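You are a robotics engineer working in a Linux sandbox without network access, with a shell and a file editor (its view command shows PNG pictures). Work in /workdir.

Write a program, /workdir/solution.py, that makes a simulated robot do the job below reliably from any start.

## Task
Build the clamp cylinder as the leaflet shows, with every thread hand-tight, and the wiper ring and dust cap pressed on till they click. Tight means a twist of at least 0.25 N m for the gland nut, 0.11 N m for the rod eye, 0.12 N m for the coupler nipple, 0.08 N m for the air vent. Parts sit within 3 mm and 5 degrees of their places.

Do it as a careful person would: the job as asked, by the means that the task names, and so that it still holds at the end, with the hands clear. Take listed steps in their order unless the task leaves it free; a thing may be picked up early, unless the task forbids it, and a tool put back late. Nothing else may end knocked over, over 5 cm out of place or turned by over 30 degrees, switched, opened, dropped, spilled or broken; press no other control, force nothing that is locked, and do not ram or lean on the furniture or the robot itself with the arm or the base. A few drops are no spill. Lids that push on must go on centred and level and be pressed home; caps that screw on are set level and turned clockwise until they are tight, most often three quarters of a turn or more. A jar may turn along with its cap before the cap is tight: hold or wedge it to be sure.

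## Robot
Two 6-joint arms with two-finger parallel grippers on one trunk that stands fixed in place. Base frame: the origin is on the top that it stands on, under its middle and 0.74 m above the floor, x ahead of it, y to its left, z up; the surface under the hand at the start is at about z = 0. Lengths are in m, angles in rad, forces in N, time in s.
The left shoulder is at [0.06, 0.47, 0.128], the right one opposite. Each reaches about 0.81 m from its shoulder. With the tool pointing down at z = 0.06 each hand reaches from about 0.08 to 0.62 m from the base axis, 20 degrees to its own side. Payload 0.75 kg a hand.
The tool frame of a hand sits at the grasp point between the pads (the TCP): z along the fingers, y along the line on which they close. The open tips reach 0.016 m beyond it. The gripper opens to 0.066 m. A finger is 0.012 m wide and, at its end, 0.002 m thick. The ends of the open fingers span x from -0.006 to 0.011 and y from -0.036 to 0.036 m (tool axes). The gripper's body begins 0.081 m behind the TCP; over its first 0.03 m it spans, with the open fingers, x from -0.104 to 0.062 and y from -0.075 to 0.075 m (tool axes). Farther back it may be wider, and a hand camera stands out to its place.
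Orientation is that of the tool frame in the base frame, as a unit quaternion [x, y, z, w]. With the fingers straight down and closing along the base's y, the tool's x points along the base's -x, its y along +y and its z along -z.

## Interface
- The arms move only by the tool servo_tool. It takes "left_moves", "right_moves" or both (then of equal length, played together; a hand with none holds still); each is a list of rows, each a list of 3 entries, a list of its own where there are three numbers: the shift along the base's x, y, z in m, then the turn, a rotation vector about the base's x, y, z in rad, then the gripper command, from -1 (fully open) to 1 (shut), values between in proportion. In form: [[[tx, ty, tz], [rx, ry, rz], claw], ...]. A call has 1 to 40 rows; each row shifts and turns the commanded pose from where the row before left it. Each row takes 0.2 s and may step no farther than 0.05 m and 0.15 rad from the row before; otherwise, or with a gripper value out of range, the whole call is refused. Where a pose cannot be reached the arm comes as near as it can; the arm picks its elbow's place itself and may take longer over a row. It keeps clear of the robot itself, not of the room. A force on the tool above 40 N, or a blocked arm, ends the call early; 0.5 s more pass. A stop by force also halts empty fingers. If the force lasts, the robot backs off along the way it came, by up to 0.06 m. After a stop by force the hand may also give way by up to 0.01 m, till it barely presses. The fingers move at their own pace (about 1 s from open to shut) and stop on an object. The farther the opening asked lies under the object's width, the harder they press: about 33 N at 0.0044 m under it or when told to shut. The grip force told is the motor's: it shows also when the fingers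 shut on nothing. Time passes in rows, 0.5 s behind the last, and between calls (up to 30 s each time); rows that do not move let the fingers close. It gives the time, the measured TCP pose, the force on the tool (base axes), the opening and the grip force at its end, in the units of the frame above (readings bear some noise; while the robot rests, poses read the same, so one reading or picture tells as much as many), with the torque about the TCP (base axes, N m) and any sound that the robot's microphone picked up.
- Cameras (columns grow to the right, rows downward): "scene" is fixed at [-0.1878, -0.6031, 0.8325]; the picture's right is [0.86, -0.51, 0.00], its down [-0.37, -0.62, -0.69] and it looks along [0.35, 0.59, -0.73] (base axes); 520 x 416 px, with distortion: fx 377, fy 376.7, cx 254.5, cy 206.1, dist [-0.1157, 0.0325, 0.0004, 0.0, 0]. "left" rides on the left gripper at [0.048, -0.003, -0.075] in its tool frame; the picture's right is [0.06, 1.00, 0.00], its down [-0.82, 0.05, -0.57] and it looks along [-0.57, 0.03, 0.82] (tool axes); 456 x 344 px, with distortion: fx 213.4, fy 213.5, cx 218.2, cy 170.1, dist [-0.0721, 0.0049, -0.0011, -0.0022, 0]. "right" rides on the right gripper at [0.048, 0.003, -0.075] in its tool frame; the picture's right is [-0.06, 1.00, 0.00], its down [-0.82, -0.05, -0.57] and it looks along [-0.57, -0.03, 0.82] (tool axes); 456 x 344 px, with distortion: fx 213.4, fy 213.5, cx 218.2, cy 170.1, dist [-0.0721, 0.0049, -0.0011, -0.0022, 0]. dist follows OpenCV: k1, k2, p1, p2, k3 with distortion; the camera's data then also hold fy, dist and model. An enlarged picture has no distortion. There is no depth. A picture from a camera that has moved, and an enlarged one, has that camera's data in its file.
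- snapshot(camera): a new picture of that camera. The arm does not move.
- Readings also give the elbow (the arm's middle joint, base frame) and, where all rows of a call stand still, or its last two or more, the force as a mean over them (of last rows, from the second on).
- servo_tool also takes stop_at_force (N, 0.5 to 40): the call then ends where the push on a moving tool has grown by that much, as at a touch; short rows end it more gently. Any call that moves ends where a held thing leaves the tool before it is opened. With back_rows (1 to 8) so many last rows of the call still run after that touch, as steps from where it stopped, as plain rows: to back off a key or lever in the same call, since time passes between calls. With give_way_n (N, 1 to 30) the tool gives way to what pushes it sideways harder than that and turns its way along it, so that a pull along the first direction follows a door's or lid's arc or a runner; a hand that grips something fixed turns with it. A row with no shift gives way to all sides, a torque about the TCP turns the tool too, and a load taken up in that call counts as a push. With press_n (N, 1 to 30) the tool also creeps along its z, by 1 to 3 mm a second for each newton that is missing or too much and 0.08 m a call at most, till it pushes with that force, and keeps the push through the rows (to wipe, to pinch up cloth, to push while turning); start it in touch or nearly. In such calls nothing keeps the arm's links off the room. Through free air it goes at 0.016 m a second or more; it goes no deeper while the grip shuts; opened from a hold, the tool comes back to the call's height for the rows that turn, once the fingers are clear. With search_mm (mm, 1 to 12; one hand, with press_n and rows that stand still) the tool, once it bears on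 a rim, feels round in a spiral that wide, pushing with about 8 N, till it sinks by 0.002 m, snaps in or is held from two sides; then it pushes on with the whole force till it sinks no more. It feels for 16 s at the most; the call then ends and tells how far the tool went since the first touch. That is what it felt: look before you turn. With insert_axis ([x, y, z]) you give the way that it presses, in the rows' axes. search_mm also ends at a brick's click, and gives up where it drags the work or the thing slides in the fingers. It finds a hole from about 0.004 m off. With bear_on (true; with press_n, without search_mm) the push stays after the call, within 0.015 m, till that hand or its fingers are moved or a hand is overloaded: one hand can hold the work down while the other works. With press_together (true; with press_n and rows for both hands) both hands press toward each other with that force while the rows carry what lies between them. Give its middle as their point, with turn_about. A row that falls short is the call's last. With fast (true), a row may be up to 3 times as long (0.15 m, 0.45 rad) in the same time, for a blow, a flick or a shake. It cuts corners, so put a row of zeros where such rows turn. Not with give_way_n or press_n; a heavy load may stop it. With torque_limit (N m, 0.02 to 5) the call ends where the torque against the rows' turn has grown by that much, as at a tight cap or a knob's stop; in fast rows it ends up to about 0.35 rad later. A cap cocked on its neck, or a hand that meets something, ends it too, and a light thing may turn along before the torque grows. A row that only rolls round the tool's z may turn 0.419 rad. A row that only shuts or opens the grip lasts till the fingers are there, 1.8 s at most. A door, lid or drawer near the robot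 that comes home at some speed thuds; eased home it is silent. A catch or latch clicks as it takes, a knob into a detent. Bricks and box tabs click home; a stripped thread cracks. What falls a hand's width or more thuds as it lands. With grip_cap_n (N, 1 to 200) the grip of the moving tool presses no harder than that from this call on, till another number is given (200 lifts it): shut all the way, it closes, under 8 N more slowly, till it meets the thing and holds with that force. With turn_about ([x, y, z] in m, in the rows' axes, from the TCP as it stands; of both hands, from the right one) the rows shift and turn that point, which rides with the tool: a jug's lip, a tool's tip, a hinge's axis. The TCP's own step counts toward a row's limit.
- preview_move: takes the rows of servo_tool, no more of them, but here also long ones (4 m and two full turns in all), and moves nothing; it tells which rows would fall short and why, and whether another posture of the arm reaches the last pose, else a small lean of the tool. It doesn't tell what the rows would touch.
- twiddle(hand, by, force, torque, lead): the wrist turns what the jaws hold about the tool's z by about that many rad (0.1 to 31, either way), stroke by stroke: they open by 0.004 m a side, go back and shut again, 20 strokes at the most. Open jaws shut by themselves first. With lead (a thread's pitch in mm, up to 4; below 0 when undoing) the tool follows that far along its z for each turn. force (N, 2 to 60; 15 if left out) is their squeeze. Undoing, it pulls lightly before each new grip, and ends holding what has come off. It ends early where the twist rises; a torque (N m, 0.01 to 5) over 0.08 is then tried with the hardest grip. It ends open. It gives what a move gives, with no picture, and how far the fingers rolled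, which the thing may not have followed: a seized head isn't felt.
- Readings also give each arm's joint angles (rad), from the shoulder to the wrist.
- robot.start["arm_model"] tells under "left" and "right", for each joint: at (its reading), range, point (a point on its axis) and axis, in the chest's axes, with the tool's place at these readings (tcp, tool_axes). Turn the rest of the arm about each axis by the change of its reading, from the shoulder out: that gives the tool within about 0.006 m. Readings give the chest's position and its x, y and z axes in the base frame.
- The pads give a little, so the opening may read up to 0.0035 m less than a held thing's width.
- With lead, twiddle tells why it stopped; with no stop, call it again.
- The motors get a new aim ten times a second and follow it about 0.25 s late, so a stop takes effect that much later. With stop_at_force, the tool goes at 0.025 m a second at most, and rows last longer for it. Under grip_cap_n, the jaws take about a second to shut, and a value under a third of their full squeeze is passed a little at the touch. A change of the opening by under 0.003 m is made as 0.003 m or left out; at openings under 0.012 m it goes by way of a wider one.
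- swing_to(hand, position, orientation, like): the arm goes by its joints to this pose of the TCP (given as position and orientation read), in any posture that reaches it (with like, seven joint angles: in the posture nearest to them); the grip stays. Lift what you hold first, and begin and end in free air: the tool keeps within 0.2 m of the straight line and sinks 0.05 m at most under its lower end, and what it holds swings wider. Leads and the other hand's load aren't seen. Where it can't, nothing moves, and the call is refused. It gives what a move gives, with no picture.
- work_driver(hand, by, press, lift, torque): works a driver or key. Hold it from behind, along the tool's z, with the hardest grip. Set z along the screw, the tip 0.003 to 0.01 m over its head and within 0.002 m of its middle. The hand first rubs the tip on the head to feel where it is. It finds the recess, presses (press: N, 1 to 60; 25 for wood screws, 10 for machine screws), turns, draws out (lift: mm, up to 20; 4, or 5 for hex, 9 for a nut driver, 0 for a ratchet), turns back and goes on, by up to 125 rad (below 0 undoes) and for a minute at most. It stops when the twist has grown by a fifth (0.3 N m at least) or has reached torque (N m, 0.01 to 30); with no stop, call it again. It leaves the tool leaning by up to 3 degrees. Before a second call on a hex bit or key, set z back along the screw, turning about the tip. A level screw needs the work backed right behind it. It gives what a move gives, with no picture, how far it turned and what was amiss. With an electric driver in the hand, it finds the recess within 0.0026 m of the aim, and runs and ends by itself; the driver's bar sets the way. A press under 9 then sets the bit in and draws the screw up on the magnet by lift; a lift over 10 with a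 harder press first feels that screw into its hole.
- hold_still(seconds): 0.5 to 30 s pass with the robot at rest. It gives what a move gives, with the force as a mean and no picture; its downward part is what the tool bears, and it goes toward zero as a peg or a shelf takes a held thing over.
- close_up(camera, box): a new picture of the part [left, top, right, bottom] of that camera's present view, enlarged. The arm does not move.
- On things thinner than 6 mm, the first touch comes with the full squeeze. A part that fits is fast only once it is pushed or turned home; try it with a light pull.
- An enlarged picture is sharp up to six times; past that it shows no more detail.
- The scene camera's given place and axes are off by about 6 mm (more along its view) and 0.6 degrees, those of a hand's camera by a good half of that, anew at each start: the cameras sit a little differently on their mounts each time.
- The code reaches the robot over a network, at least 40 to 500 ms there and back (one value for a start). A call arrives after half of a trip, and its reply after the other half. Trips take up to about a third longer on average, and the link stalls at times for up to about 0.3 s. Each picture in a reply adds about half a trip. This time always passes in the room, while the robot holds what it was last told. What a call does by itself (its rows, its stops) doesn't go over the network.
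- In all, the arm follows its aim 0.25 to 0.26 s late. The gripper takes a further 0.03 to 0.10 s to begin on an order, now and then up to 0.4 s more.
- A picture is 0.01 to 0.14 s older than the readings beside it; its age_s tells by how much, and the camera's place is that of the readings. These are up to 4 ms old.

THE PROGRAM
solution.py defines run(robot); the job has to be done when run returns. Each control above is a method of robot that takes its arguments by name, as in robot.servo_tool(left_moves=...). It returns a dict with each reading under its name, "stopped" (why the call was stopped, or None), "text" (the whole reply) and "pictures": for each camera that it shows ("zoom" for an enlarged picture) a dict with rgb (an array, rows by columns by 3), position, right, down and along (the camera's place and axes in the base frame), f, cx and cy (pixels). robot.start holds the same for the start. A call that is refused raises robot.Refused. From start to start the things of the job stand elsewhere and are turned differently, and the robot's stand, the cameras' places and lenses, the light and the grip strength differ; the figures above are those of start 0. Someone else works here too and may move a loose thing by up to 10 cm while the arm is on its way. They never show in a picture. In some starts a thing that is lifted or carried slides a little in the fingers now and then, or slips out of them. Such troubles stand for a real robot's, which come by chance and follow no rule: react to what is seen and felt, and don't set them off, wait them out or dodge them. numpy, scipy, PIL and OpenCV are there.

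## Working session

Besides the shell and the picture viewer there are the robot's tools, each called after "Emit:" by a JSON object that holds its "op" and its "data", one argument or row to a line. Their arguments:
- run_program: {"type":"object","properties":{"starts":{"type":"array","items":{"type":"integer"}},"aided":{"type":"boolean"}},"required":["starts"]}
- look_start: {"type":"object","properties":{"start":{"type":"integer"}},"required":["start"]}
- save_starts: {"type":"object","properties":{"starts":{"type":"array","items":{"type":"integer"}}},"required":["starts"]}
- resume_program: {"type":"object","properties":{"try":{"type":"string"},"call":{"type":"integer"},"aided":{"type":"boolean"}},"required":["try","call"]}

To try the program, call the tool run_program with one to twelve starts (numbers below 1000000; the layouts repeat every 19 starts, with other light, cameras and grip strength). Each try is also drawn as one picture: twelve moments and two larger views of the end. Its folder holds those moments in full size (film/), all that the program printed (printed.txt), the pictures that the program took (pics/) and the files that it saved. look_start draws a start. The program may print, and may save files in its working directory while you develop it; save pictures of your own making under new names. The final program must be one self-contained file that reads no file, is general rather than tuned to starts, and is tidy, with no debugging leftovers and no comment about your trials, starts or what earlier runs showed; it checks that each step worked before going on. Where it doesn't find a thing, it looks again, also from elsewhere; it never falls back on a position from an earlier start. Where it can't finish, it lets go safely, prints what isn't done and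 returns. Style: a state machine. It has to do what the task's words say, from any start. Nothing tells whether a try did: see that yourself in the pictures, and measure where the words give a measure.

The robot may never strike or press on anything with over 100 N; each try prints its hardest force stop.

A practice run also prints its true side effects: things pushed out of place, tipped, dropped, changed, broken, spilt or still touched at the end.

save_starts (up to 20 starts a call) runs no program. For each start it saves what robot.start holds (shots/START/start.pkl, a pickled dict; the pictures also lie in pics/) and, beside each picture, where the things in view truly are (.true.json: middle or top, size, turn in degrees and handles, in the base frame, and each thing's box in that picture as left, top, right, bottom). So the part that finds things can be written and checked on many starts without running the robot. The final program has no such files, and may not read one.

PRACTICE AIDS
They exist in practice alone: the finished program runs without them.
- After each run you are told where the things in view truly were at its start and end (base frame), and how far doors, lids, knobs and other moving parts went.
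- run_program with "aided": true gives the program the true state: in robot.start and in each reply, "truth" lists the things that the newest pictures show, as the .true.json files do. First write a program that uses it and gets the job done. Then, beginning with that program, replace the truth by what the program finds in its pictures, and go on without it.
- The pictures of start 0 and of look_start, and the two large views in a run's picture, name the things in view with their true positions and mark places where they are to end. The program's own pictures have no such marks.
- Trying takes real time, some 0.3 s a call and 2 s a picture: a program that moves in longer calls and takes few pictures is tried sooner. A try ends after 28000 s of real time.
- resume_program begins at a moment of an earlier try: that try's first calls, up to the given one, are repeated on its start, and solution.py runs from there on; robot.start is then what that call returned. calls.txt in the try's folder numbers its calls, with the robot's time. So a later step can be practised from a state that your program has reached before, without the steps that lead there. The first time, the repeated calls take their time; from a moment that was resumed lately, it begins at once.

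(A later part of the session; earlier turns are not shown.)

View /tmp/a.png

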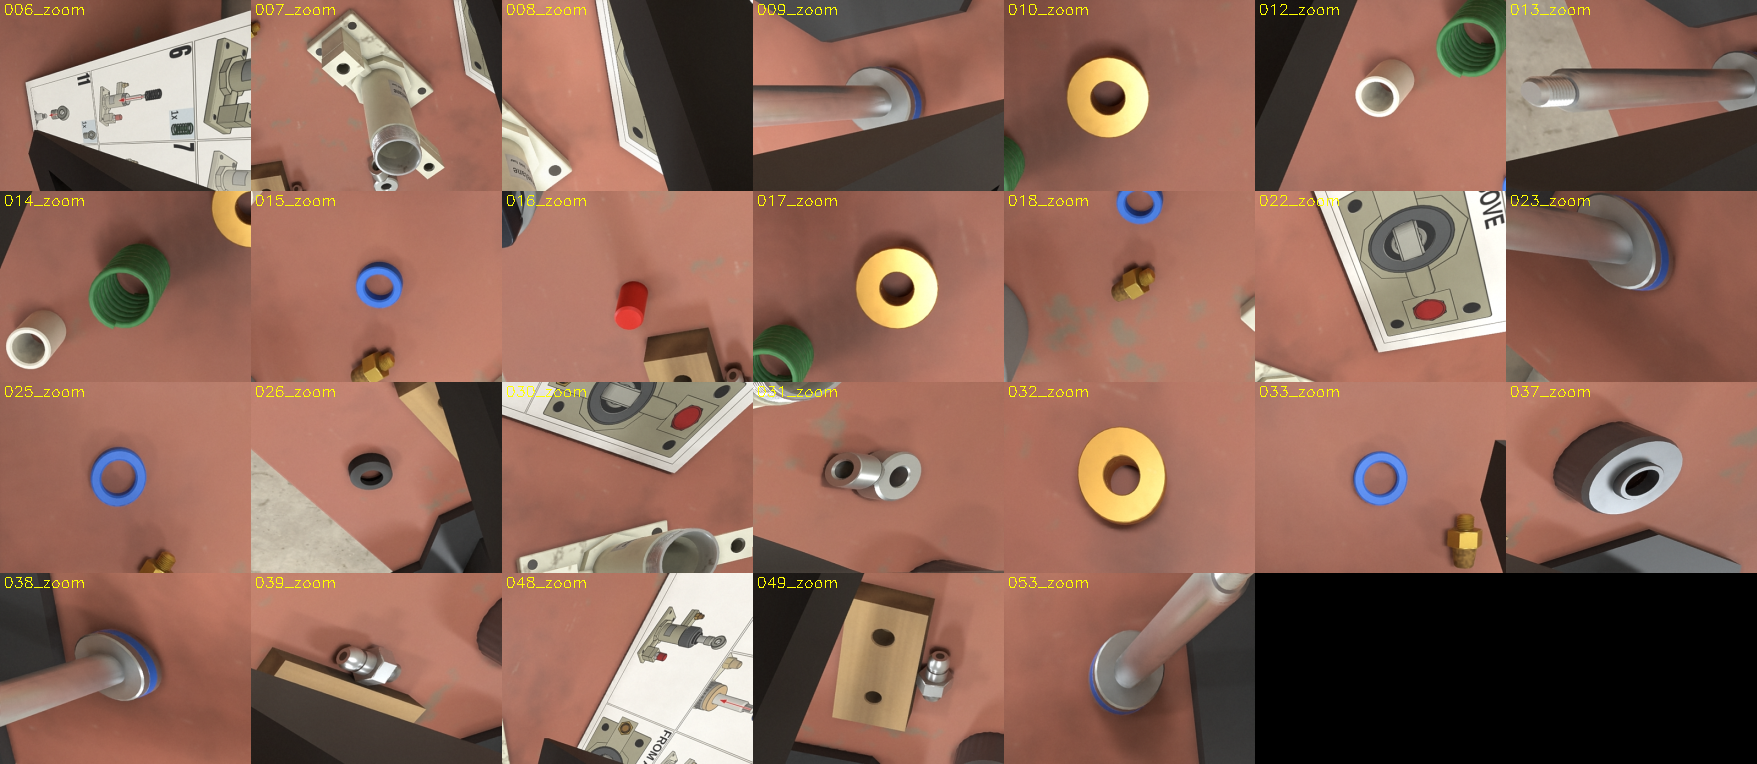

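```bash
cd /workdir && ls -la . src dev && wc -l src/* && cat build.py && cat solution.py && cat src/10_maths.py src/20_solids.py src/30_shapes.py
```

```text
.:
total 48
drwxr-xr-x  8 agent agent 4096 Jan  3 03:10 .
drwxr-xr-x 22 root  root  4096 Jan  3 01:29 ..
-rw-r--r--  1 agent agent  201 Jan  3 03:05 build.py
drwxr-xr-x  3 agent agent 4096 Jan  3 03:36 dev
-rw-r--r--  1 agent agent 1041 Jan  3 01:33 mont.py
drwxr-xr-x  2 agent agent 4096 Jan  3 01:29 pics
drwxr-xr-x 21 agent agent 4096 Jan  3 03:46 runs
drwxr-xr-x 21 agent agent 4096 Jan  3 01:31 shots
-rw-r--r--  1 agent agent  401 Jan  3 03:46 solution.py
drwxr-xr-x  2 agent agent 4096 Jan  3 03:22 src
drwxr-xr-x  3 agent agent 4096 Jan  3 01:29 start0

dev:
total 124
drwxr-xr-x 3 agent agent  4096 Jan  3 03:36 .
drwxr-xr-x 8 agent agent  4096 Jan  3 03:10 ..
drwxr-xr-x 2 agent agent  4096 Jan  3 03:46 __pycache__
-rw-r--r-- 1 agent agent   416 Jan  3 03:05 fake.py
-rw-r--r-- 1 agent agent  1246 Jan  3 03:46 harness.py
-rw-r--r-- 1 agent agent  1564 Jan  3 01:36 kin.py
-rw-r--r-- 1 agent agent  3494 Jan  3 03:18 lab.py
-rw-r--r-- 1 agent agent  1491 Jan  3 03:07 plan_survey.py
-rw-r--r-- 1 agent agent  1208 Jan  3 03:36 replay.py
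-rw-r--r-- 1 agent agent  2803 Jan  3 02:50 shapefit.py
-rw-r--r-- 1 agent agent  1423 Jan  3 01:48 shapes.py
-rw-r--r-- 1 agent agent 52412 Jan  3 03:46 sol.py
-rw-r--r-- 1 agent agent   619 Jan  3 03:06 t1.py
-rw-r--r-- 1 agent agent   382 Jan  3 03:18 t2.py
-rw-r--r-- 1 agent agent  2125 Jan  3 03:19 t3.py
-rw-r--r-- 1 agent agent   458 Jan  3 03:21 t4.py
-rw-r--r-- 1 agent agent  7158 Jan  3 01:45 vis.py
-rw-r--r-- 1 agent agent  3124 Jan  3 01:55 xlib.py

src:
total 76
drwxr-xr-x 2 agent agent  4096 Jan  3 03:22 .
drwxr-xr-x 8 agent agent  4096 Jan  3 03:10 ..
-rw-r--r-- 1 agent agent  2490 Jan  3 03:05 10_maths.py
-rw-r--r-- 1 agent agent  6468 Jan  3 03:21 20_solids.py
-rw-r--r-- 1 agent agent  3243 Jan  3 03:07 30_shapes.py
-rw-r--r-- 1 agent agent  8545 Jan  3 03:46 40_arm.py
-rw-r--r-- 1 agent agent  9876 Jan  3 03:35 50_view.py
-rw-r--r-- 1 agent agent  3409 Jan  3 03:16 55_calib.py
-rw-r--r-- 1 agent agent  4273 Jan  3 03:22 60_things.py
-rw-r--r-- 1 agent agent 14094 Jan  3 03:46 65_world.py
   92 src/10_maths.py
  149 src/20_solids.py
   74 src/30_shapes.py
  194 src/40_arm.py
  192 src/50_view.py
   63 src/55_calib.py
  109 src/60_things.py
  271 src/65_world.py
 1144 total
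import glob,sys
s='\n\n'.join(open(f).read() for f in sorted(glob.glob('/workdir/src/*.py')))
open('/workdir/dev/sol.py','w').write(s)
if 'final' in sys.argv: open('/workdir/solution.py','w').write(s)
import sys; sys.path.insert(0,'/workdir/dev')
import sol
from sol import *
from harness import *
def run(robot):
    spy_match(sol);t=time.process_time()
    w=World(Logged(robot));w.survey()
    pickle.dump(([(a.offsets,a.mount) for a in w.arms],{n:s.pose for n,s in w.things.items()}),open('cal.pkl','wb'))
    print('\n'*30,'lost',[str(t) for t in w.lost()],len(w.sightings),time.process_time()-t)
"""Builds the clamp cylinder with two arms, guided by their hand cameras.

The parts are found by colour and measured by fitting their edges.  The same
measurements calibrate the arms.  A state machine then mounts part after part
in the leaflet's order and checks each step before it goes on.
"""
import itertools

import cv2
import numpy as np
from scipy.spatial import ConvexHull
from scipy.spatial.transform import Rotation

MM = 1e-3
PI = np.pi
X, Y, Z = np.eye(3)
norm = np.linalg.norm


# ---------------------------------------------------------------- poses

def rot(vector):
    """The rotation matrix of a rotation vector."""
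    return cv2.Rodrigues(np.array(vector, float))[0]


def rotvec(matrix):
    """The rotation vector of a rotation matrix."""
    m = matrix
    v = np.array([m[2, 1] - m[1, 2], m[0, 2] - m[2, 0], m[1, 0] - m[0, 1]]) / 2
    sin, cos = norm(v), (m[0, 0] + m[1, 1] + m[2, 2] - 1) / 2
    if cos < -0.99:
        return Rotation.from_matrix(m[:3, :3]).as_rotvec()
    return v * np.arctan2(sin, cos) / sin if sin > 1e-12 else v


def frame(position=(0, 0, 0), rotation=np.eye(3)):
    pose = np.eye(4)
    pose[:3, :3], pose[:3, 3] = rotation, position
    return pose


def spin(angle):
    return frame(rotation=rot(Z * angle))


def inverse(pose):
    return frame(-pose[:3, :3].T @ pose[:3, 3], pose[:3, :3].T)


def carry(pose, points):
    """Points of a frame, given in the frame that its pose refers to."""
    return np.asarray(points) @ pose[:3, :3].T + pose[:3, 3]


def nudged(pose, step):
    """The pose shifted by step[:3] and turned about its origin by step[3:]."""
    return frame(pose[:3, 3] + step[:3], rot(step[3:]) @ pose[:3, :3])


def raised(pose, height):
    return frame(Z * height) @ pose


def difference(pose, other):
    """The step that nudges other into pose."""
    return np.r_[pose[:3, 3] - other[:3, 3], rotvec(pose[:3, :3] @ other[:3, :3].T)]


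def unit(vector):
    return vector / (norm(vector, axis=-1, keepdims=True) + 1e-12)


def wrap(angle):
    return (angle + PI) % (2 * PI) - PI


def heading(vector):
    return np.arctan2(vector[1], vector[0])


def angle_between(a, b):
    return np.arctan2(norm(np.cross(a, b)), a @ b)


def pointing(yaw, tilt=0.0):
    """Fingers down, the camera looking along yaw; tilt swings them that way."""
    return rot(Z * yaw) @ rot(-Y * tilt) @ np.diag([-1.0, 1.0, -1.0])


def grid(*axes):
    return np.stack(np.meshgrid(*axes, indexing="ij"), -1).reshape(-1, len(axes))
# ---------------------------------------------------------------- solids

def along_line(a, b, spacing):
    """Evenly spread points on a line, and its direction at each."""
    count = int(round(norm(b - a) / spacing))
    share = (np.arange(count)[:, None] + 0.5) / max(count, 1)
    return a + share * (b - a), np.tile(unit(b - a), (count, 1))


class Lathe:
    """A turned solid, or a bore if cut; the profile lists (radius, height) in mm."""

    def __init__(self, profile, at=(0, 0, 0), turn=(0, 0, 0), cut=False):
        self.profile = np.array(profile, float) * MM
        self.pose = frame(np.array(at) * MM, rot(turn))
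        self.local = inverse(self.pose)
        self.cut = cut
        low, high = self.profile[0, 1], self.profile[-1, 1]
        self.centre = carry(self.pose, Z * (low + high) / 2)
        self.radius = np.hypot(self.profile[:, 0].max(), (high - low) / 2)
        self.points = self.skin(4 * MM)

    def gap(self, points):
        """Roughly the distance to the surface, negative inside."""
        x, y, z = np.moveaxis(carry(self.local, points), -1, 0)
        radii, heights = self.profile.T
        beyond = np.maximum(heights[0] - z, z - heights[-1])
        return np.maximum(np.hypot(x, y) - np.interp(z, heights, radii), beyond)

    def edges(self, eye, spacing):
        """Points and directions of its rims, and of its outline from the eye."""
        found = []
        for radius, height in self.profile:
            count = max(12, int(2 * PI * radius / spacing))
            a = np.arange(count) * 2 * PI / count
            ring = np.c_[np.cos(a), np.sin(a), 0 * a]
            found.append((radius * ring + Z * height, np.cross(Z, ring)))
        eye = carry(self.local, eye)
        for (r0, z0), (r1, z1) in zip(self.profile, self.profile[1:]):
            if self.cut or z1 - z0 < spacing:
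                continue
            level = r0 + (r1 - r0) / (z1 - z0) * (eye[2] - z0)
            half = np.arccos(np.clip(level / (norm(eye[:2]) + 1e-9), -1, 1))
            for a in heading(eye) + np.array([-half, half]):
                out = np.array([np.cos(a), np.sin(a), 0])
                found.append(along_line(r0 * out + Z * z0, r1 * out + Z * z1, spacing))
        points, directions = map(np.vstack, zip(*found))
        return carry(self.pose, points), directions @ self.pose[:3, :3].T

    def skin(self, spacing):
        """Points all over its surface."""
        radii, heights = self.profile.T
        levels = np.r_[heights, np.arange(heights[0], heights[-1], 2 * spacing)[1:]]
        radii = np.r_[radii, np.interp(levels[len(radii):], heights, radii)]
        count = 4 * int(np.clip(PI * radii.max() / spacing / 2, 3, 6))
        angles = np.arange(count) * 2 * PI / count
        rings = [np.c_[r * np.cos(angles), r * np.sin(angles), np.full(count, z)]
                 for r, z in zip(radii, levels)]
        return carry(self.pose, np.vstack(rings))


class Block:
    """The convex solid around some corners, given in mm."""

    cut = False

    def __init__(self, corners):
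        self.corners = np.array(corners, float) * MM
        hull = ConvexHull(self.corners)
        self.planes = np.unique(hull.equations.round(6), axis=0)
        self.lines = [
            self.corners[np.intersect1d(hull.simplices[i], hull.simplices[j])]
            for i, around in enumerate(hull.neighbors) for j in around
            if i < j and hull.equations[i, :3] @ hull.equations[j, :3] < 0.98]
        self.centre = self.corners.mean(0)
        self.radius = norm(self.corners - self.centre, axis=1).max()
        self.points = self.skin(4 * MM)

    def gap(self, points):
        return (points @ self.planes[:, :3].T + self.planes[:, 3]).max(-1)

    def edges(self, eye, spacing):
        return tuple(map(np.vstack, zip(*(along_line(a, b, spacing) for a, b in self.lines))))

    def skin(self, spacing):
        return np.vstack([self.corners, self.edges(None, spacing)[0]])


def box(xs, ys, zs):
    return Block(grid(xs, ys, zs))


def prism(sides, across, zs):
    """A regular prism with a pair of flats facing along y."""
    angles = PI / 2 + (np.arange(sides) + 0.5) * 2 * PI / sides
    radius = across / 2 / np.cos(PI / sides)
    return Block([(radius * np.cos(a), radius * np.sin(a), z) for a in angles for z in zs])


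def bore(radius, low, high, at=(0, 0, 0), turn=(0, 0, 0)):
    return Lathe([(radius, low), (radius, high)], at, turn, cut=True)


def within(shape, points):
    """Which points lie inside a shape, which is a list of solids."""
    inside = np.zeros(points.shape[:-1], bool)
    for solid in sorted(shape, key=lambda solid: solid.cut):
        near = ((points - solid.centre) ** 2).sum(-1) < (solid.radius + MM) ** 2
        if near.any():
            gap = solid.gap(points[near])
            if solid.cut:
                inside[near] &= gap > 0.1 * MM
            else:
                inside[near] |= gap < -0.1 * MM
    return inside


SIGHT_STEPS = np.cumsum(np.linspace(0.4, 5, 90)) * MM


def hidden(points, eye, bodies):
    """Which points the bodies, pairs of shape and pose, hide from the eye."""
    rays, lengths = unit(eye - points), norm(eye - points, axis=1)
    blocked = np.zeros(len(points), bool)
    for shape, pose in bodies:
        centres = carry(pose, [solid.centre for solid in shape])[:, None] - points
        radii = np.array([solid.radius for solid in shape])[:, None]
        ahead = np.clip((centres * rays).sum(-1), 0, lengths)
        near = norm(centres - ahead[..., None] * rays, axis=-1) < radii
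        which = np.flatnonzero(near.any(0) & ~blocked)
        if len(which):
            first = np.where(near, np.maximum(ahead - radii, 0), np.inf).min(0)[which]
            steps = np.minimum(first[:, None] + SIGHT_STEPS, lengths[which, None])
            probes = points[which, None] + rays[which, None] * steps[..., None]
            blocked[which] = within(shape, carry(inverse(pose), probes)).any(1)
    return blocked


def clearance(points, bodies, enough=0.03):
    """The least gap between the points and the bodies, up to enough."""
    least = enough
    for shape, pose in bodies:
        local = carry(inverse(pose), points)
        low, high = local.min(0), local.max(0)
        for solid in shape:
            off = norm(solid.centre - np.clip(solid.centre, low, high))
            if not solid.cut and off < solid.radius + least:
                least = min(least, solid.gap(local).min())
    return least
# ---------------------------------------------------------------- the things, in mm

VENT_PORT, NIPPLE_PORT = (-60, 0, 88), (74, 0, 54)
VENT_HOLE, NIPPLE_HOLE = (28, 0, 20), (-28, 0, 20)

SHAPES = {
    "cylinder body": [
        box((-61.8, 94.9), (-37.8, 37.8), (1.2, 11)),
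        box((57, 91), (-17, 17), (12, 54)),
        box((-72, -20), (-12, 12), (67.1, 88)),
        Lathe([(25.9, 22), (25.9, 96.5), (23.4, 96.5), (23.4, 111.9)]),
        bore(20.8, 30, 111.9), bore(5.9, -12, 0, VENT_PORT), bore(7.5, -12, 0, NIPPLE_PORT),
        *(bore(5.4, 1, 12, (x, y, 0)) for x in (-50, 82) for y in (-27, 27))],
    "fitting holder": [
        box((-55, 55), (-26, 26), (0, 20)),
        bore(5.6, -15, 0, VENT_HOLE), bore(7.2, -15, 0, NIPPLE_HOLE)],
    "air vent": [
        Lathe([(3.5, 0), (4.8, 1.5), (4.8, 9)]), prism(6, 17, (9.3, 18.7)),
        Lathe([(7, 19), (5.5, 30)])],
    "coupler nipple": [
        Lathe([(5, 0), (6.5, 1.5), (6.5, 10)]), prism(6, 22, (10.3, 20.7)),
        Lathe([(7.6, 21), (7.6, 37), (5, 40)])],
    "dust cap": [Lathe([(11.5, 0), (11.5, 21), (10, 22.6)]), bore(8, 0, 19)],
    "piston rod": [
        Lathe([(19.5, 0.5), (19.5, 14)]),
        Lathe([(9, 14), (9, 141), (6, 144), (6, 156.5), (4, 159)])],
    "stop tube": [Lathe([(13, 0.5), (13, 29.5)]), bore(9.5, 0.5, 29.5)],
    "return spring": [Lathe([(17.7, 1), (17.7, 52)]), bore(14.3, 1, 52)],
    "guide bush": [Lathe([(19.6, 0.5), (19.6, 14), (23, 14), (23, 21.6)]), bore(9.55, 0.5, 21.6)],
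    "rod seal": [Lathe([(15, 0), (15, 8)]), bore(9.5, 0, 8)],
    "gland nut": [
        Lathe([(29, 0), (29, 28.4), (27, 32.9), (12.2, 32.9), (12.2, 39)]),
        bore(9.6, 29, 39), bore(24, 0, 29)],
    "wiper ring": [Lathe([(17.4, 0.3), (17.4, 11.8)]), bore(13, 0.3, 7), bore(9.4, 7, 11.8)],
    "rod eye": [
        Lathe([(12, 0), (12, 16), (7, 21)]), bore(6.5, 0, 15),
        Lathe([(17, -7), (17, 7)], (0, 0, 35), X * PI / 2),
        bore(6.25, -7, 7, (0, 0, 35), X * PI / 2)],
    "leaflet": [Block([(x, y, z) for x in (-210, 210)
                       for y, z in ((-96, 0), (96, 0), (96, 265))])],
}

TRUNK = [
    Lathe([(65, 0), (65, 85)], (5, 0, 0)),
    Lathe([(26, 0), (26, 700)], (20, 0, 30), -Y * 0.31)]
ARM_FOOT = [Lathe([(105, 0), (105, 25), (70, 25), (70, 170)]), box((-220, 0), (-105, 105), (0, 80))]

FINGERS = [[Block([(x, side * y, z) for xs, ys, z in (
    ((-5, 9), (0, 2.5), 16), ((-19, 22), (3, 24), -44),
    ((-21, 25), (4, 24), -62), ((-16, 20), (5, 26), -81)) for x in xs for y in ys])]
    for side in (-1, 1)]
PALM = [
    box((-35, 35), (-75, 75), (-115, -81)),
    box((-118, -30), (-28, 28), (-150, -83)),
    box((30, 62), (-10, 10), (-115, -68)),
    box((-32, 32), (-32, 32), (-225, -115))]


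def skin(shape, spacing):
    return np.vstack([solid.skin(spacing) for solid in shape if not solid.cut])


FINGER_SKINS = [skin(finger, 5 * MM) for finger in FINGERS]
PALM_SKIN = skin(PALM, 12 * MM)
LINK = [Lathe([(38, 0), (38, 305)])]


def fingers(gap):
    """Both fingers as bodies in the tool frame."""
    return [(finger, frame(Y * side * gap / 2)) for finger, side in zip(FINGERS, (-1, 1))]


def hand_skin(gap):
    return np.vstack([PALM_SKIN, FINGER_SKINS[0] - Y * gap / 2, FINGER_SKINS[1] + Y * gap / 2])
```

```bash
cd /workdir && cat src/00* src/40_arm.py src/50_view.py
```

```text
# ---------------------------------------------------------------- the arms

OPEN = 66 * MM
FAST, SLOW = 35 * MM, 8 * MM    # ways per row


class Arm:
    """One arm: its kinematics, its calibration and its moves.

    Joint vectors are in the motors' terms, mirrored for the left arm so that
    both arms are alike.  Poses are the true ones as far as calibrated.
    """

    JOINTS = [0, 1, 3, 4, 5, 6]
    AXES = np.array([Z, Y, Y, Z, Y, Z])
    DEAD_BAND = np.array([4, 8, 9, 4, 3, 3]) * 1e-3

    def __init__(self, link, side):
        self.link, self.side = link, side
        start = link.robot.start
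        model = start["arm_model"][side]
        points = np.array(model["point"])[self.JOINTS] + start["chest position"]
        axes = np.array(model["axis"])[self.JOINTS]
        angles = np.array(model["at"])[self.JOINTS]
        self.signs = np.where(self.AXES[:, 2] > 0, np.sign(axes[0, 2]), 1)
        self.limits = np.sort(np.array(model["range"])[self.JOINTS].T * self.signs, axis=0)
        self.shoulder = points[1]
        turns = self.turns(angles * self.signs)
        tool = frame(np.add(model["tcp"], start["chest position"]),
                     Rotation.from_matrix(np.transpose(model["tool_axes"])).as_matrix())
        self.upper = turns[1].T @ (points[2] - points[1]) * [1, 0, 1]
        self.fore = norm(points[4] - points[2])
        self.flange = frame(Z * norm(tool[:3, 3] - points[4]), turns[5].T @ tool[:3, :3])
        self.offsets = np.zeros(6)
        self.given_mount = inverse(tool) @ camera_pose(start["pictures"][side])
        self.mount = self.given_mount
        self.slack = np.zeros(6)
        self.claw = -1.0
        self.table_colour = np.array([0.43, -0.18])

    # kinematics

    def turns(self, q):
        return list(itertools.accumulate(map(rot, self.AXES * q[:, None]), np.matmul))

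    def chain(self, q):
        """The tool's pose, and a point and the axis of each joint."""
        turns = self.turns(q)
        elbow = self.shoulder + turns[1] @ self.upper
        wrist = elbow + turns[2][:, 2] * self.fore
        points = np.array([self.shoulder] * 2 + [elbow] + [wrist] * 3)
        axes = np.einsum("ijk,ik->ij", turns, self.AXES)
        return frame(wrist, turns[5]) @ self.flange, points, axes

    def tool_at(self, q):
        return self.chain(q + self.offsets)[0]

    def solve(self, pose, spare=0.06):
        """The joints for a pose, elbow up and wrist bent down, or None."""
        wrist = pose @ inverse(self.flange)
        arm = wrist[:3, 3] - self.shoulder
        upper, span = norm(self.upper), norm(arm)
        bend = (span ** 2 - upper ** 2 - self.fore ** 2) / (2 * upper * self.fore)
        if abs(bend) > 0.985:
            return None
        bend, crook = np.arccos(bend), np.arctan2(self.upper[0], self.upper[2])
        lean = np.arccos(arm[2] / span) - np.arcsin(self.fore * np.sin(bend) / span)
        q = np.array([heading(arm), lean - crook, bend + crook, 0, 0, 0])
        rest = rot(Y * -(q[1] + q[2])) @ rot(Z * -q[0]) @ wrist[:3, :3]
        q[3:] = heading(rest[:2, 2]), np.arccos(rest[2, 2]), np.arctan2(rest[2, 1], -rest[2, 0])
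        q = wrap(q - self.offsets)
        inside = (q > self.limits[0] + spare) & (q < self.limits[1] - spare)
        return q if inside.all() and q[4] > 0.25 else None

    def aloft(self, waist, radius, yaw=0.0, tilt=0.0):
        """A posture with the fingers above all that stands on the table."""
        place = self.shoulder * [1, 1, 0] + [radius * np.cos(waist), radius * np.sin(waist), 0.31]
        return self.solve(frame(place, pointing(waist + yaw, tilt)), 0.15)

    def rising(self, q, height, radius):
        """Postures that lift the hand straight up, drawing it in where that is needed."""
        path, pose = [q], self.tool_at(q)
        while len(path) < 40:
            inward = (self.shoulder - pose[:3, 3]) * [1, 1, 0]
            lift = min(15 * MM, height - pose[2, 3])
            if lift < MM and norm(inward) < radius:
                break
            steps = [Z * lift, Z * lift + unit(inward) * 15 * MM] if lift >= MM else []
            for step in steps + [unit(inward) * 15 * MM]:
                q = self.solve(frame(step) @ pose, 0.03)
                if q is not None and abs(q - path[-1]).max() < 0.5:
                    break
            else:
                break
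            pose = frame(step) @ pose
            path.append(q)
        return path

    # readings

    def read(self, name):
        return self.link.last[f"{self.side}_{name}"]

    @property
    def q(self):
        """The joint readings, refined by the finer position reading."""
        q = np.array(self.read("joint angles"))[self.JOINTS] * self.signs
        tool, points, axes = self.chain(q)
        jacobian = np.cross(axes, tool[:3, 3] - points).T
        miss = self.read("position") - tool[:3, 3]
        return q + jacobian.T @ np.linalg.solve(jacobian @ jacobian.T + 0.03 * np.eye(3), miss)

    def q_of(self, picture):
        """The joints at which a picture of the hand's camera was taken."""
        q, goal = self.q, camera_pose(picture) @ inverse(self.given_mount)
        for _ in range(2):
            tool, points, axes = self.chain(q)
            jacobian = np.c_[np.cross(axes, tool[:3, 3] - points), axes].T
            q = q + np.linalg.lstsq(jacobian, difference(goal, tool), rcond=1e-3)[0]
        return q

    @property
    def tool(self):
        return self.tool_at(self.q)

    pose = tool

    @property
    def gap(self):
        return self.read("finger_gap")

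    def bodies(self, q):
        """The hand and both links as bodies."""
        tool, points, _ = self.chain(q + self.offsets)
        found = [(PALM, tool)] + [(shape, tool @ pose) for shape, pose in fingers(self.gap)]
        for a, b in (points[1:3], points[2:4]):
            turn = unit(np.cross(Z, b - a)) * angle_between(Z, b - a)
            found.append((LINK, frame(a, rot(turn))))
        return found

    # moves

    def send(self, rows, **options):
        """Plays rows of shift and turn; tells why the arm stopped, if it did."""
        for first in range(0, len(rows), 40):
            moves = [[list(row[:3]), list(row[3:]), self.claw] for row in rows[first:first + 40]]
            reply = self.link.call("servo_tool", **{f"{self.side}_moves": moves}, **options)
            if reply["stopped"]:
                self.slack = np.zeros(6)
                return reply["stopped"]
        return None

    def follow(self, path, **options):
        """Goes through joint vectors, leading each joint by its friction's dead band."""
        poses = [self.chain(path[0] + self.slack * self.DEAD_BAND)[0]]
        for before, q in zip(path, path[1:]):
            self.slack = np.where(abs(q - before) > 3e-4, np.sign(q - before), self.slack)
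            poses.append(self.chain(q + self.slack * self.DEAD_BAND)[0])
        return self.send([difference(b, a) for a, b in zip(poses, poses[1:])], **options)

    def paced(self, corners, pace):
        """A joint path through the corners, in rows that ease in and out."""
        fine = np.vstack([np.linspace(a, b, 1 + int(20 * abs(b - a).max()), endpoint=False)
                          for a, b in zip(corners, corners[1:])] + [corners[-1]])
        poses = [self.chain(q)[0] for q in fine]
        steps = np.array([difference(b, a) for a, b in zip(poses, poses[1:])])
        rows = np.max([norm(steps[:, :3], axis=1) / pace, norm(steps[:, 3:], axis=1) / 0.12,
                       abs(np.diff(fine, axis=0)).max(1) / 0.15], axis=0)
        done = np.r_[0, np.cumsum(rows + 1e-9)]
        count = int(done[-1]) + 1 + 2 * (done[-1] > 1)
        speed = np.minimum(1, np.minimum(np.arange(count) + 1, count - np.arange(count)) / 2)
        marks = np.r_[0, np.cumsum(speed)] / speed.sum() * done[-1]
        return np.array([np.interp(marks, done, column) for column in fine.T]).T

    def set_gap(self, gap, **options):
        self.claw = float(np.clip(1 - 2 * gap / OPEN, -1, 1))
        return self.send([np.zeros(6)], **options)


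class Link:
    """The robot, with its latest readings."""

    def __init__(self, robot):
        self.robot, self.last = robot, dict(robot.start)

    def call(self, control, **arguments):
        reply = getattr(self.robot, control)(**arguments)
        self.last.update(reply)
        return reply


def camera_pose(picture):
    axes = np.transpose([picture["right"], picture["down"], picture["along"]])
    return frame(picture["position"], Rotation.from_matrix(axes).as_matrix())
# ---------------------------------------------------------------- pictures

# Colours as log(red / green) and log(blue / green), less those of the table.
TINTS = {"grey": (-0.38, 0.11), "green": (-0.7, -0.25), "blue": (-0.55, 0.6), "red": (0.5, 0.03),
         "brass": (-0.1, -0.42), "wood": (-0.19, -0.16)}


class View:
    """One picture of a hand camera, free of distortion."""

    def __init__(self, picture, arm):
        rgb = np.asarray(picture["rgb"])
        self.f, self.middle = picture["f"], np.array([picture["cx"], picture["cy"]])
        self.size = np.array(rgb.shape[1::-1])
        if "dist" in picture:
            lens = np.array([[self.f, 0, self.middle[0]], [0, picture["fy"], self.middle[1]], Z])
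            ideal = np.array([[self.f, 0, self.middle[0]], [0, self.f, self.middle[1]], Z])
            rgb = cv2.undistort(rgb, lens, np.array(picture["dist"], float), None, ideal)
        self.rgb = rgb
        self.tones = cv2.GaussianBlur(np.sqrt(rgb.astype(np.float32) / 255), (0, 0), 0.8)
        self.arm, self.q, self.gap = arm, arm.q_of(picture), arm.gap
        self.slopes, self.tints = {}, {}
        logs = np.log(cv2.GaussianBlur(rgb.astype(np.float32), (0, 0), 0.8) + 4)
        colour = logs[..., ::2] - logs[..., 1:2]
        reddish = (abs(colour - [0.5, -0.17]) < 0.24).all(-1) & (rgb[..., 0] > 70)
        if "dist" in picture and reddish.mean() > 0.08:
            arm.table_colour = np.median(colour[reddish], axis=0)
        self.colour = (colour - arm.table_colour).astype(np.float32)

    @property
    def tool(self):
        return self.arm.tool_at(self.q)

    @property
    def pose(self):
        return self.tool @ self.arm.mount

    def fingers(self):
        tool = self.tool
        return [(shape, tool @ pose) for shape, pose in fingers(self.gap)]

    def project(self, points):
        seen = carry(inverse(self.pose), points)
        return seen[..., :2] / np.maximum(seen[..., 2:], 2 * MM) * self.f + self.middle

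    def rays(self, pixels):
        slopes = (np.asarray(pixels, float) - self.middle) / self.f
        return np.concatenate([slopes, np.ones_like(slopes[..., :1])], -1) @ self.pose[:3, :3].T

    def on_level(self, pixels, height):
        """Where the rays through some pixels meet a level plane."""
        rays, eye = self.rays(pixels), self.pose[:3, 3]
        return eye + rays * (height - eye[2]) / np.minimum(rays[..., 2:], -1e-3)

    def pixel_size(self, point):
        return carry(inverse(self.pose), point)[2] / self.f

    def contains(self, pixels, margin=4):
        return ((pixels > margin) & (pixels < self.size - 1 - margin)).all(-1)

    def tint(self, name):
        """How strongly each pixel shows a tint, from 0 to 1."""
        if name not in self.tints:
            if name == "table":
                strength = np.clip(2 - norm(self.colour, axis=-1) / 0.1, 0, 1)
            else:
                pure = np.array(TINTS[name])
                along = self.colour @ pure / (pure @ pure)
                aside = abs(self.colour @ [-pure[1], pure[0]]) / (pure @ pure)
                strength = np.clip((along - 0.3) / 0.45, 0, 1) \
                    * np.clip((0.65 - aside / np.maximum(along, 0.3)) / 0.25, 0, 1)
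            self.tints[name] = strength.astype(np.float32)
        return self.tints[name]

    def cover(self, bodies):
        """The mask of the pixels that the bodies cover."""
        mask = np.zeros(self.size[::-1], np.uint8)
        to_camera = inverse(self.pose)
        for shape, pose in bodies:
            for solid in shape:
                points = carry(pose, solid.points)
                points = points[carry(to_camera, points)[:, 2] > 5 * MM]
                if len(points) > 2 and not solid.cut:
                    corners = self.project(points).clip(-2e4, 2e4).round().astype(np.int32)
                    cv2.fillConvexPoly(mask, cv2.convexHull(corners), 1)
        return mask

    def outline(self, shape, pose, others=()):
        """The visible edge points of a body, with their pixels and normals."""
        eye = self.pose[:3, 3]
        spacing = max(1.2 * MM, 6 * self.pixel_size(pose[:3, 3]))
        edges = [solid.edges(carry(inverse(pose), eye), spacing) for solid in shape]
        points, directions = map(np.vstack, zip(*edges))
        points, directions = carry(pose, points), directions @ pose[:3, :3].T
        pixels = self.project(points)
        tangents = self.project(points + directions * 0.1 * MM) - pixels
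        shown = self.contains(pixels)
        shown[shown] = ~hidden(points[shown], eye, [(shape, pose), *self.fingers(), *others])
        return points[shown], pixels[shown], unit(tangents[shown] @ [[0, 1], [-1, 0]])

    def find_edges(self, pixels, normals, reach):
        """The offset of the best edge along each normal, and its weight."""
        half = int(np.ceil(2 * reach)) + 3
        offsets = np.arange(-half, half + 1) * 0.5
        profiles = 0
        for aside in (-1.5, 0, 1.5):
            probes = ((pixels + aside * normals @ [[0, 1], [-1, 0]])[:, None]
                      + normals[:, None] * offsets[:, None]).astype(np.float32)
            profiles = profiles + cv2.remap(self.tones, probes, None, cv2.INTER_LINEAR,
                                            borderMode=cv2.BORDER_REPLICATE) / 3
        slope = norm(profiles[:, 2:] - profiles[:, :-2], axis=2)
        before, here, after = slope[:, :-2], slope[:, 1:-1], slope[:, 2:]
        offsets = offsets[2:-2]
        merit = ((here >= after) & (here > before)) * np.minimum(here, 0.06) \
            * np.exp(-0.5 * (offsets / (0.6 * reach)) ** 2)
        best = np.arange(len(pixels)), merit.argmax(1)
        bow = np.minimum(before[best] - 2 * here[best] + after[best], -1e-9)
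        weights = np.clip((here[best] - 0.008) / 0.03, 0, 1) * (merit[best] > 0)
        shifts = np.clip(0.25 * (before[best] - after[best]) / bow, -0.5, 0.5)
        return offsets[best[1]] + shifts, weights

    def agreement(self, pixels, normals, shifts, blur):
        """For each shift, how well the picture's edges run along an outline (up to 1)."""
        if blur not in self.slopes:
            tones = cv2.GaussianBlur(self.tones, (0, 0), blur) if blur else self.tones
            dx, dy = (cv2.Sobel(tones, cv2.CV_32F, *d) * np.hypot(1, blur) / 8 for d in ((1, 0), (0, 1)))
            self.slopes[blur] = np.dstack([(dx * dx).sum(2), (dx * dy).sum(2), (dy * dy).sum(2)])
        probes = (shifts[:, None] + pixels).astype(np.float32)
        xx, xy, yy = np.moveaxis(cv2.remap(self.slopes[blur], probes, None, cv2.INTER_LINEAR), -1, 0)
        u, v = normals.T
        across = np.maximum(xx * u * u + 2 * xy * u * v + yy * v * v, 0)
        energy = xx + yy + 1e-9
        return ((2 * (across / energy) ** 2 - 0.75) / 1.25 * energy / (energy + 0.012 ** 2)).mean(1)

    def filling(self, tint, body, others, shifts):
        """For each shift, how well a tint fills a body's silhouette and ends there (up to 1)."""
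        inside, blocked = self.cover([body]), self.cover([*self.fingers(), *others])
        width = max(2.5, 0.14 * np.sqrt(inside.sum()))
        around = cv2.distanceTransform(1 - inside, cv2.DIST_L2, 3)
        means = []
        for mask in (inside > 0, (around > 1) & (around < 1 + width)):
            pixels = np.argwhere(mask & (blocked == 0))[:, ::-1]
            if len(pixels) < 10:
                return np.zeros(len(shifts))
            pixels = pixels[np.linspace(0, len(pixels) - 1, 199).astype(int)]
            probes = (shifts[:, None] + pixels).astype(np.float32)
            means.append(cv2.remap(self.tint(tint), probes, None, cv2.INTER_NEAREST).mean(1))
        return means[0] - means[1]


class Fit:
    """A body's pose, drawn onto the edges in a view.

    The spread tells how far the pose may be from the first guess: shifts along
    and turns about the given axes.
    """

    def __init__(self, view, shape, guess, spread, others=(), axes=np.eye(3), reach=2 * MM):
        self.view, self.pose, self.score, self.count = view, guess, 0.0, 0
        scale = view.pixel_size(guess[:3, 3])
        prior = np.kron(np.eye(2), axes.T) / np.array(spread)[:, None]
        fine = max(1.5, 0.4 * MM / scale)
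        for reach in np.geomspace(max(reach / scale, 2 * fine), fine, 5):
            points, pixels, normals = view.outline(shape, self.pose, others)
            if len(points) < 12:
                self.score = 0.0
                return
            offsets, weights = view.find_edges(pixels, normals, reach)
            jacobian = self.jacobian(points, normals)
            step, drift = np.zeros(6), prior @ difference(self.pose, guess)
            for _ in range(4):
                misses = jacobian @ step - offsets
                trust = weights / (1 + (4 * misses / reach) ** 2) / (0.8 * reach) ** 2
                self.hessian = jacobian.T @ (jacobian * trust[:, None])
                self.gradient = jacobian.T @ (trust * misses)
                change = np.linalg.solve(self.hessian + prior.T @ prior,
                                         -self.gradient - prior.T @ (drift + prior @ step))
                step += change
            self.gradient += self.hessian @ change
            self.pose = nudged(self.pose, step)
        _, pixels, normals = view.outline(shape, self.pose, others)
        self.count = len(pixels)
        if self.count:
            self.score = view.agreement(pixels, normals, np.zeros((1, 2)), 0)[0]

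    def jacobian(self, points, normals):
        """How a nudge of the pose moves the edge points along their normals."""
        camera = self.view.pose
        seen = carry(inverse(camera), points)
        pulls = np.c_[normals, -(normals * seen[:, :2]).sum(1) / seen[:, 2]]
        pulls = pulls * self.view.f / seen[:, 2:] @ camera[:3, :3].T
        return np.c_[pulls, np.cross(points - self.pose[:3, 3], pulls)]cat: 'src/00*': No such file or directory
```

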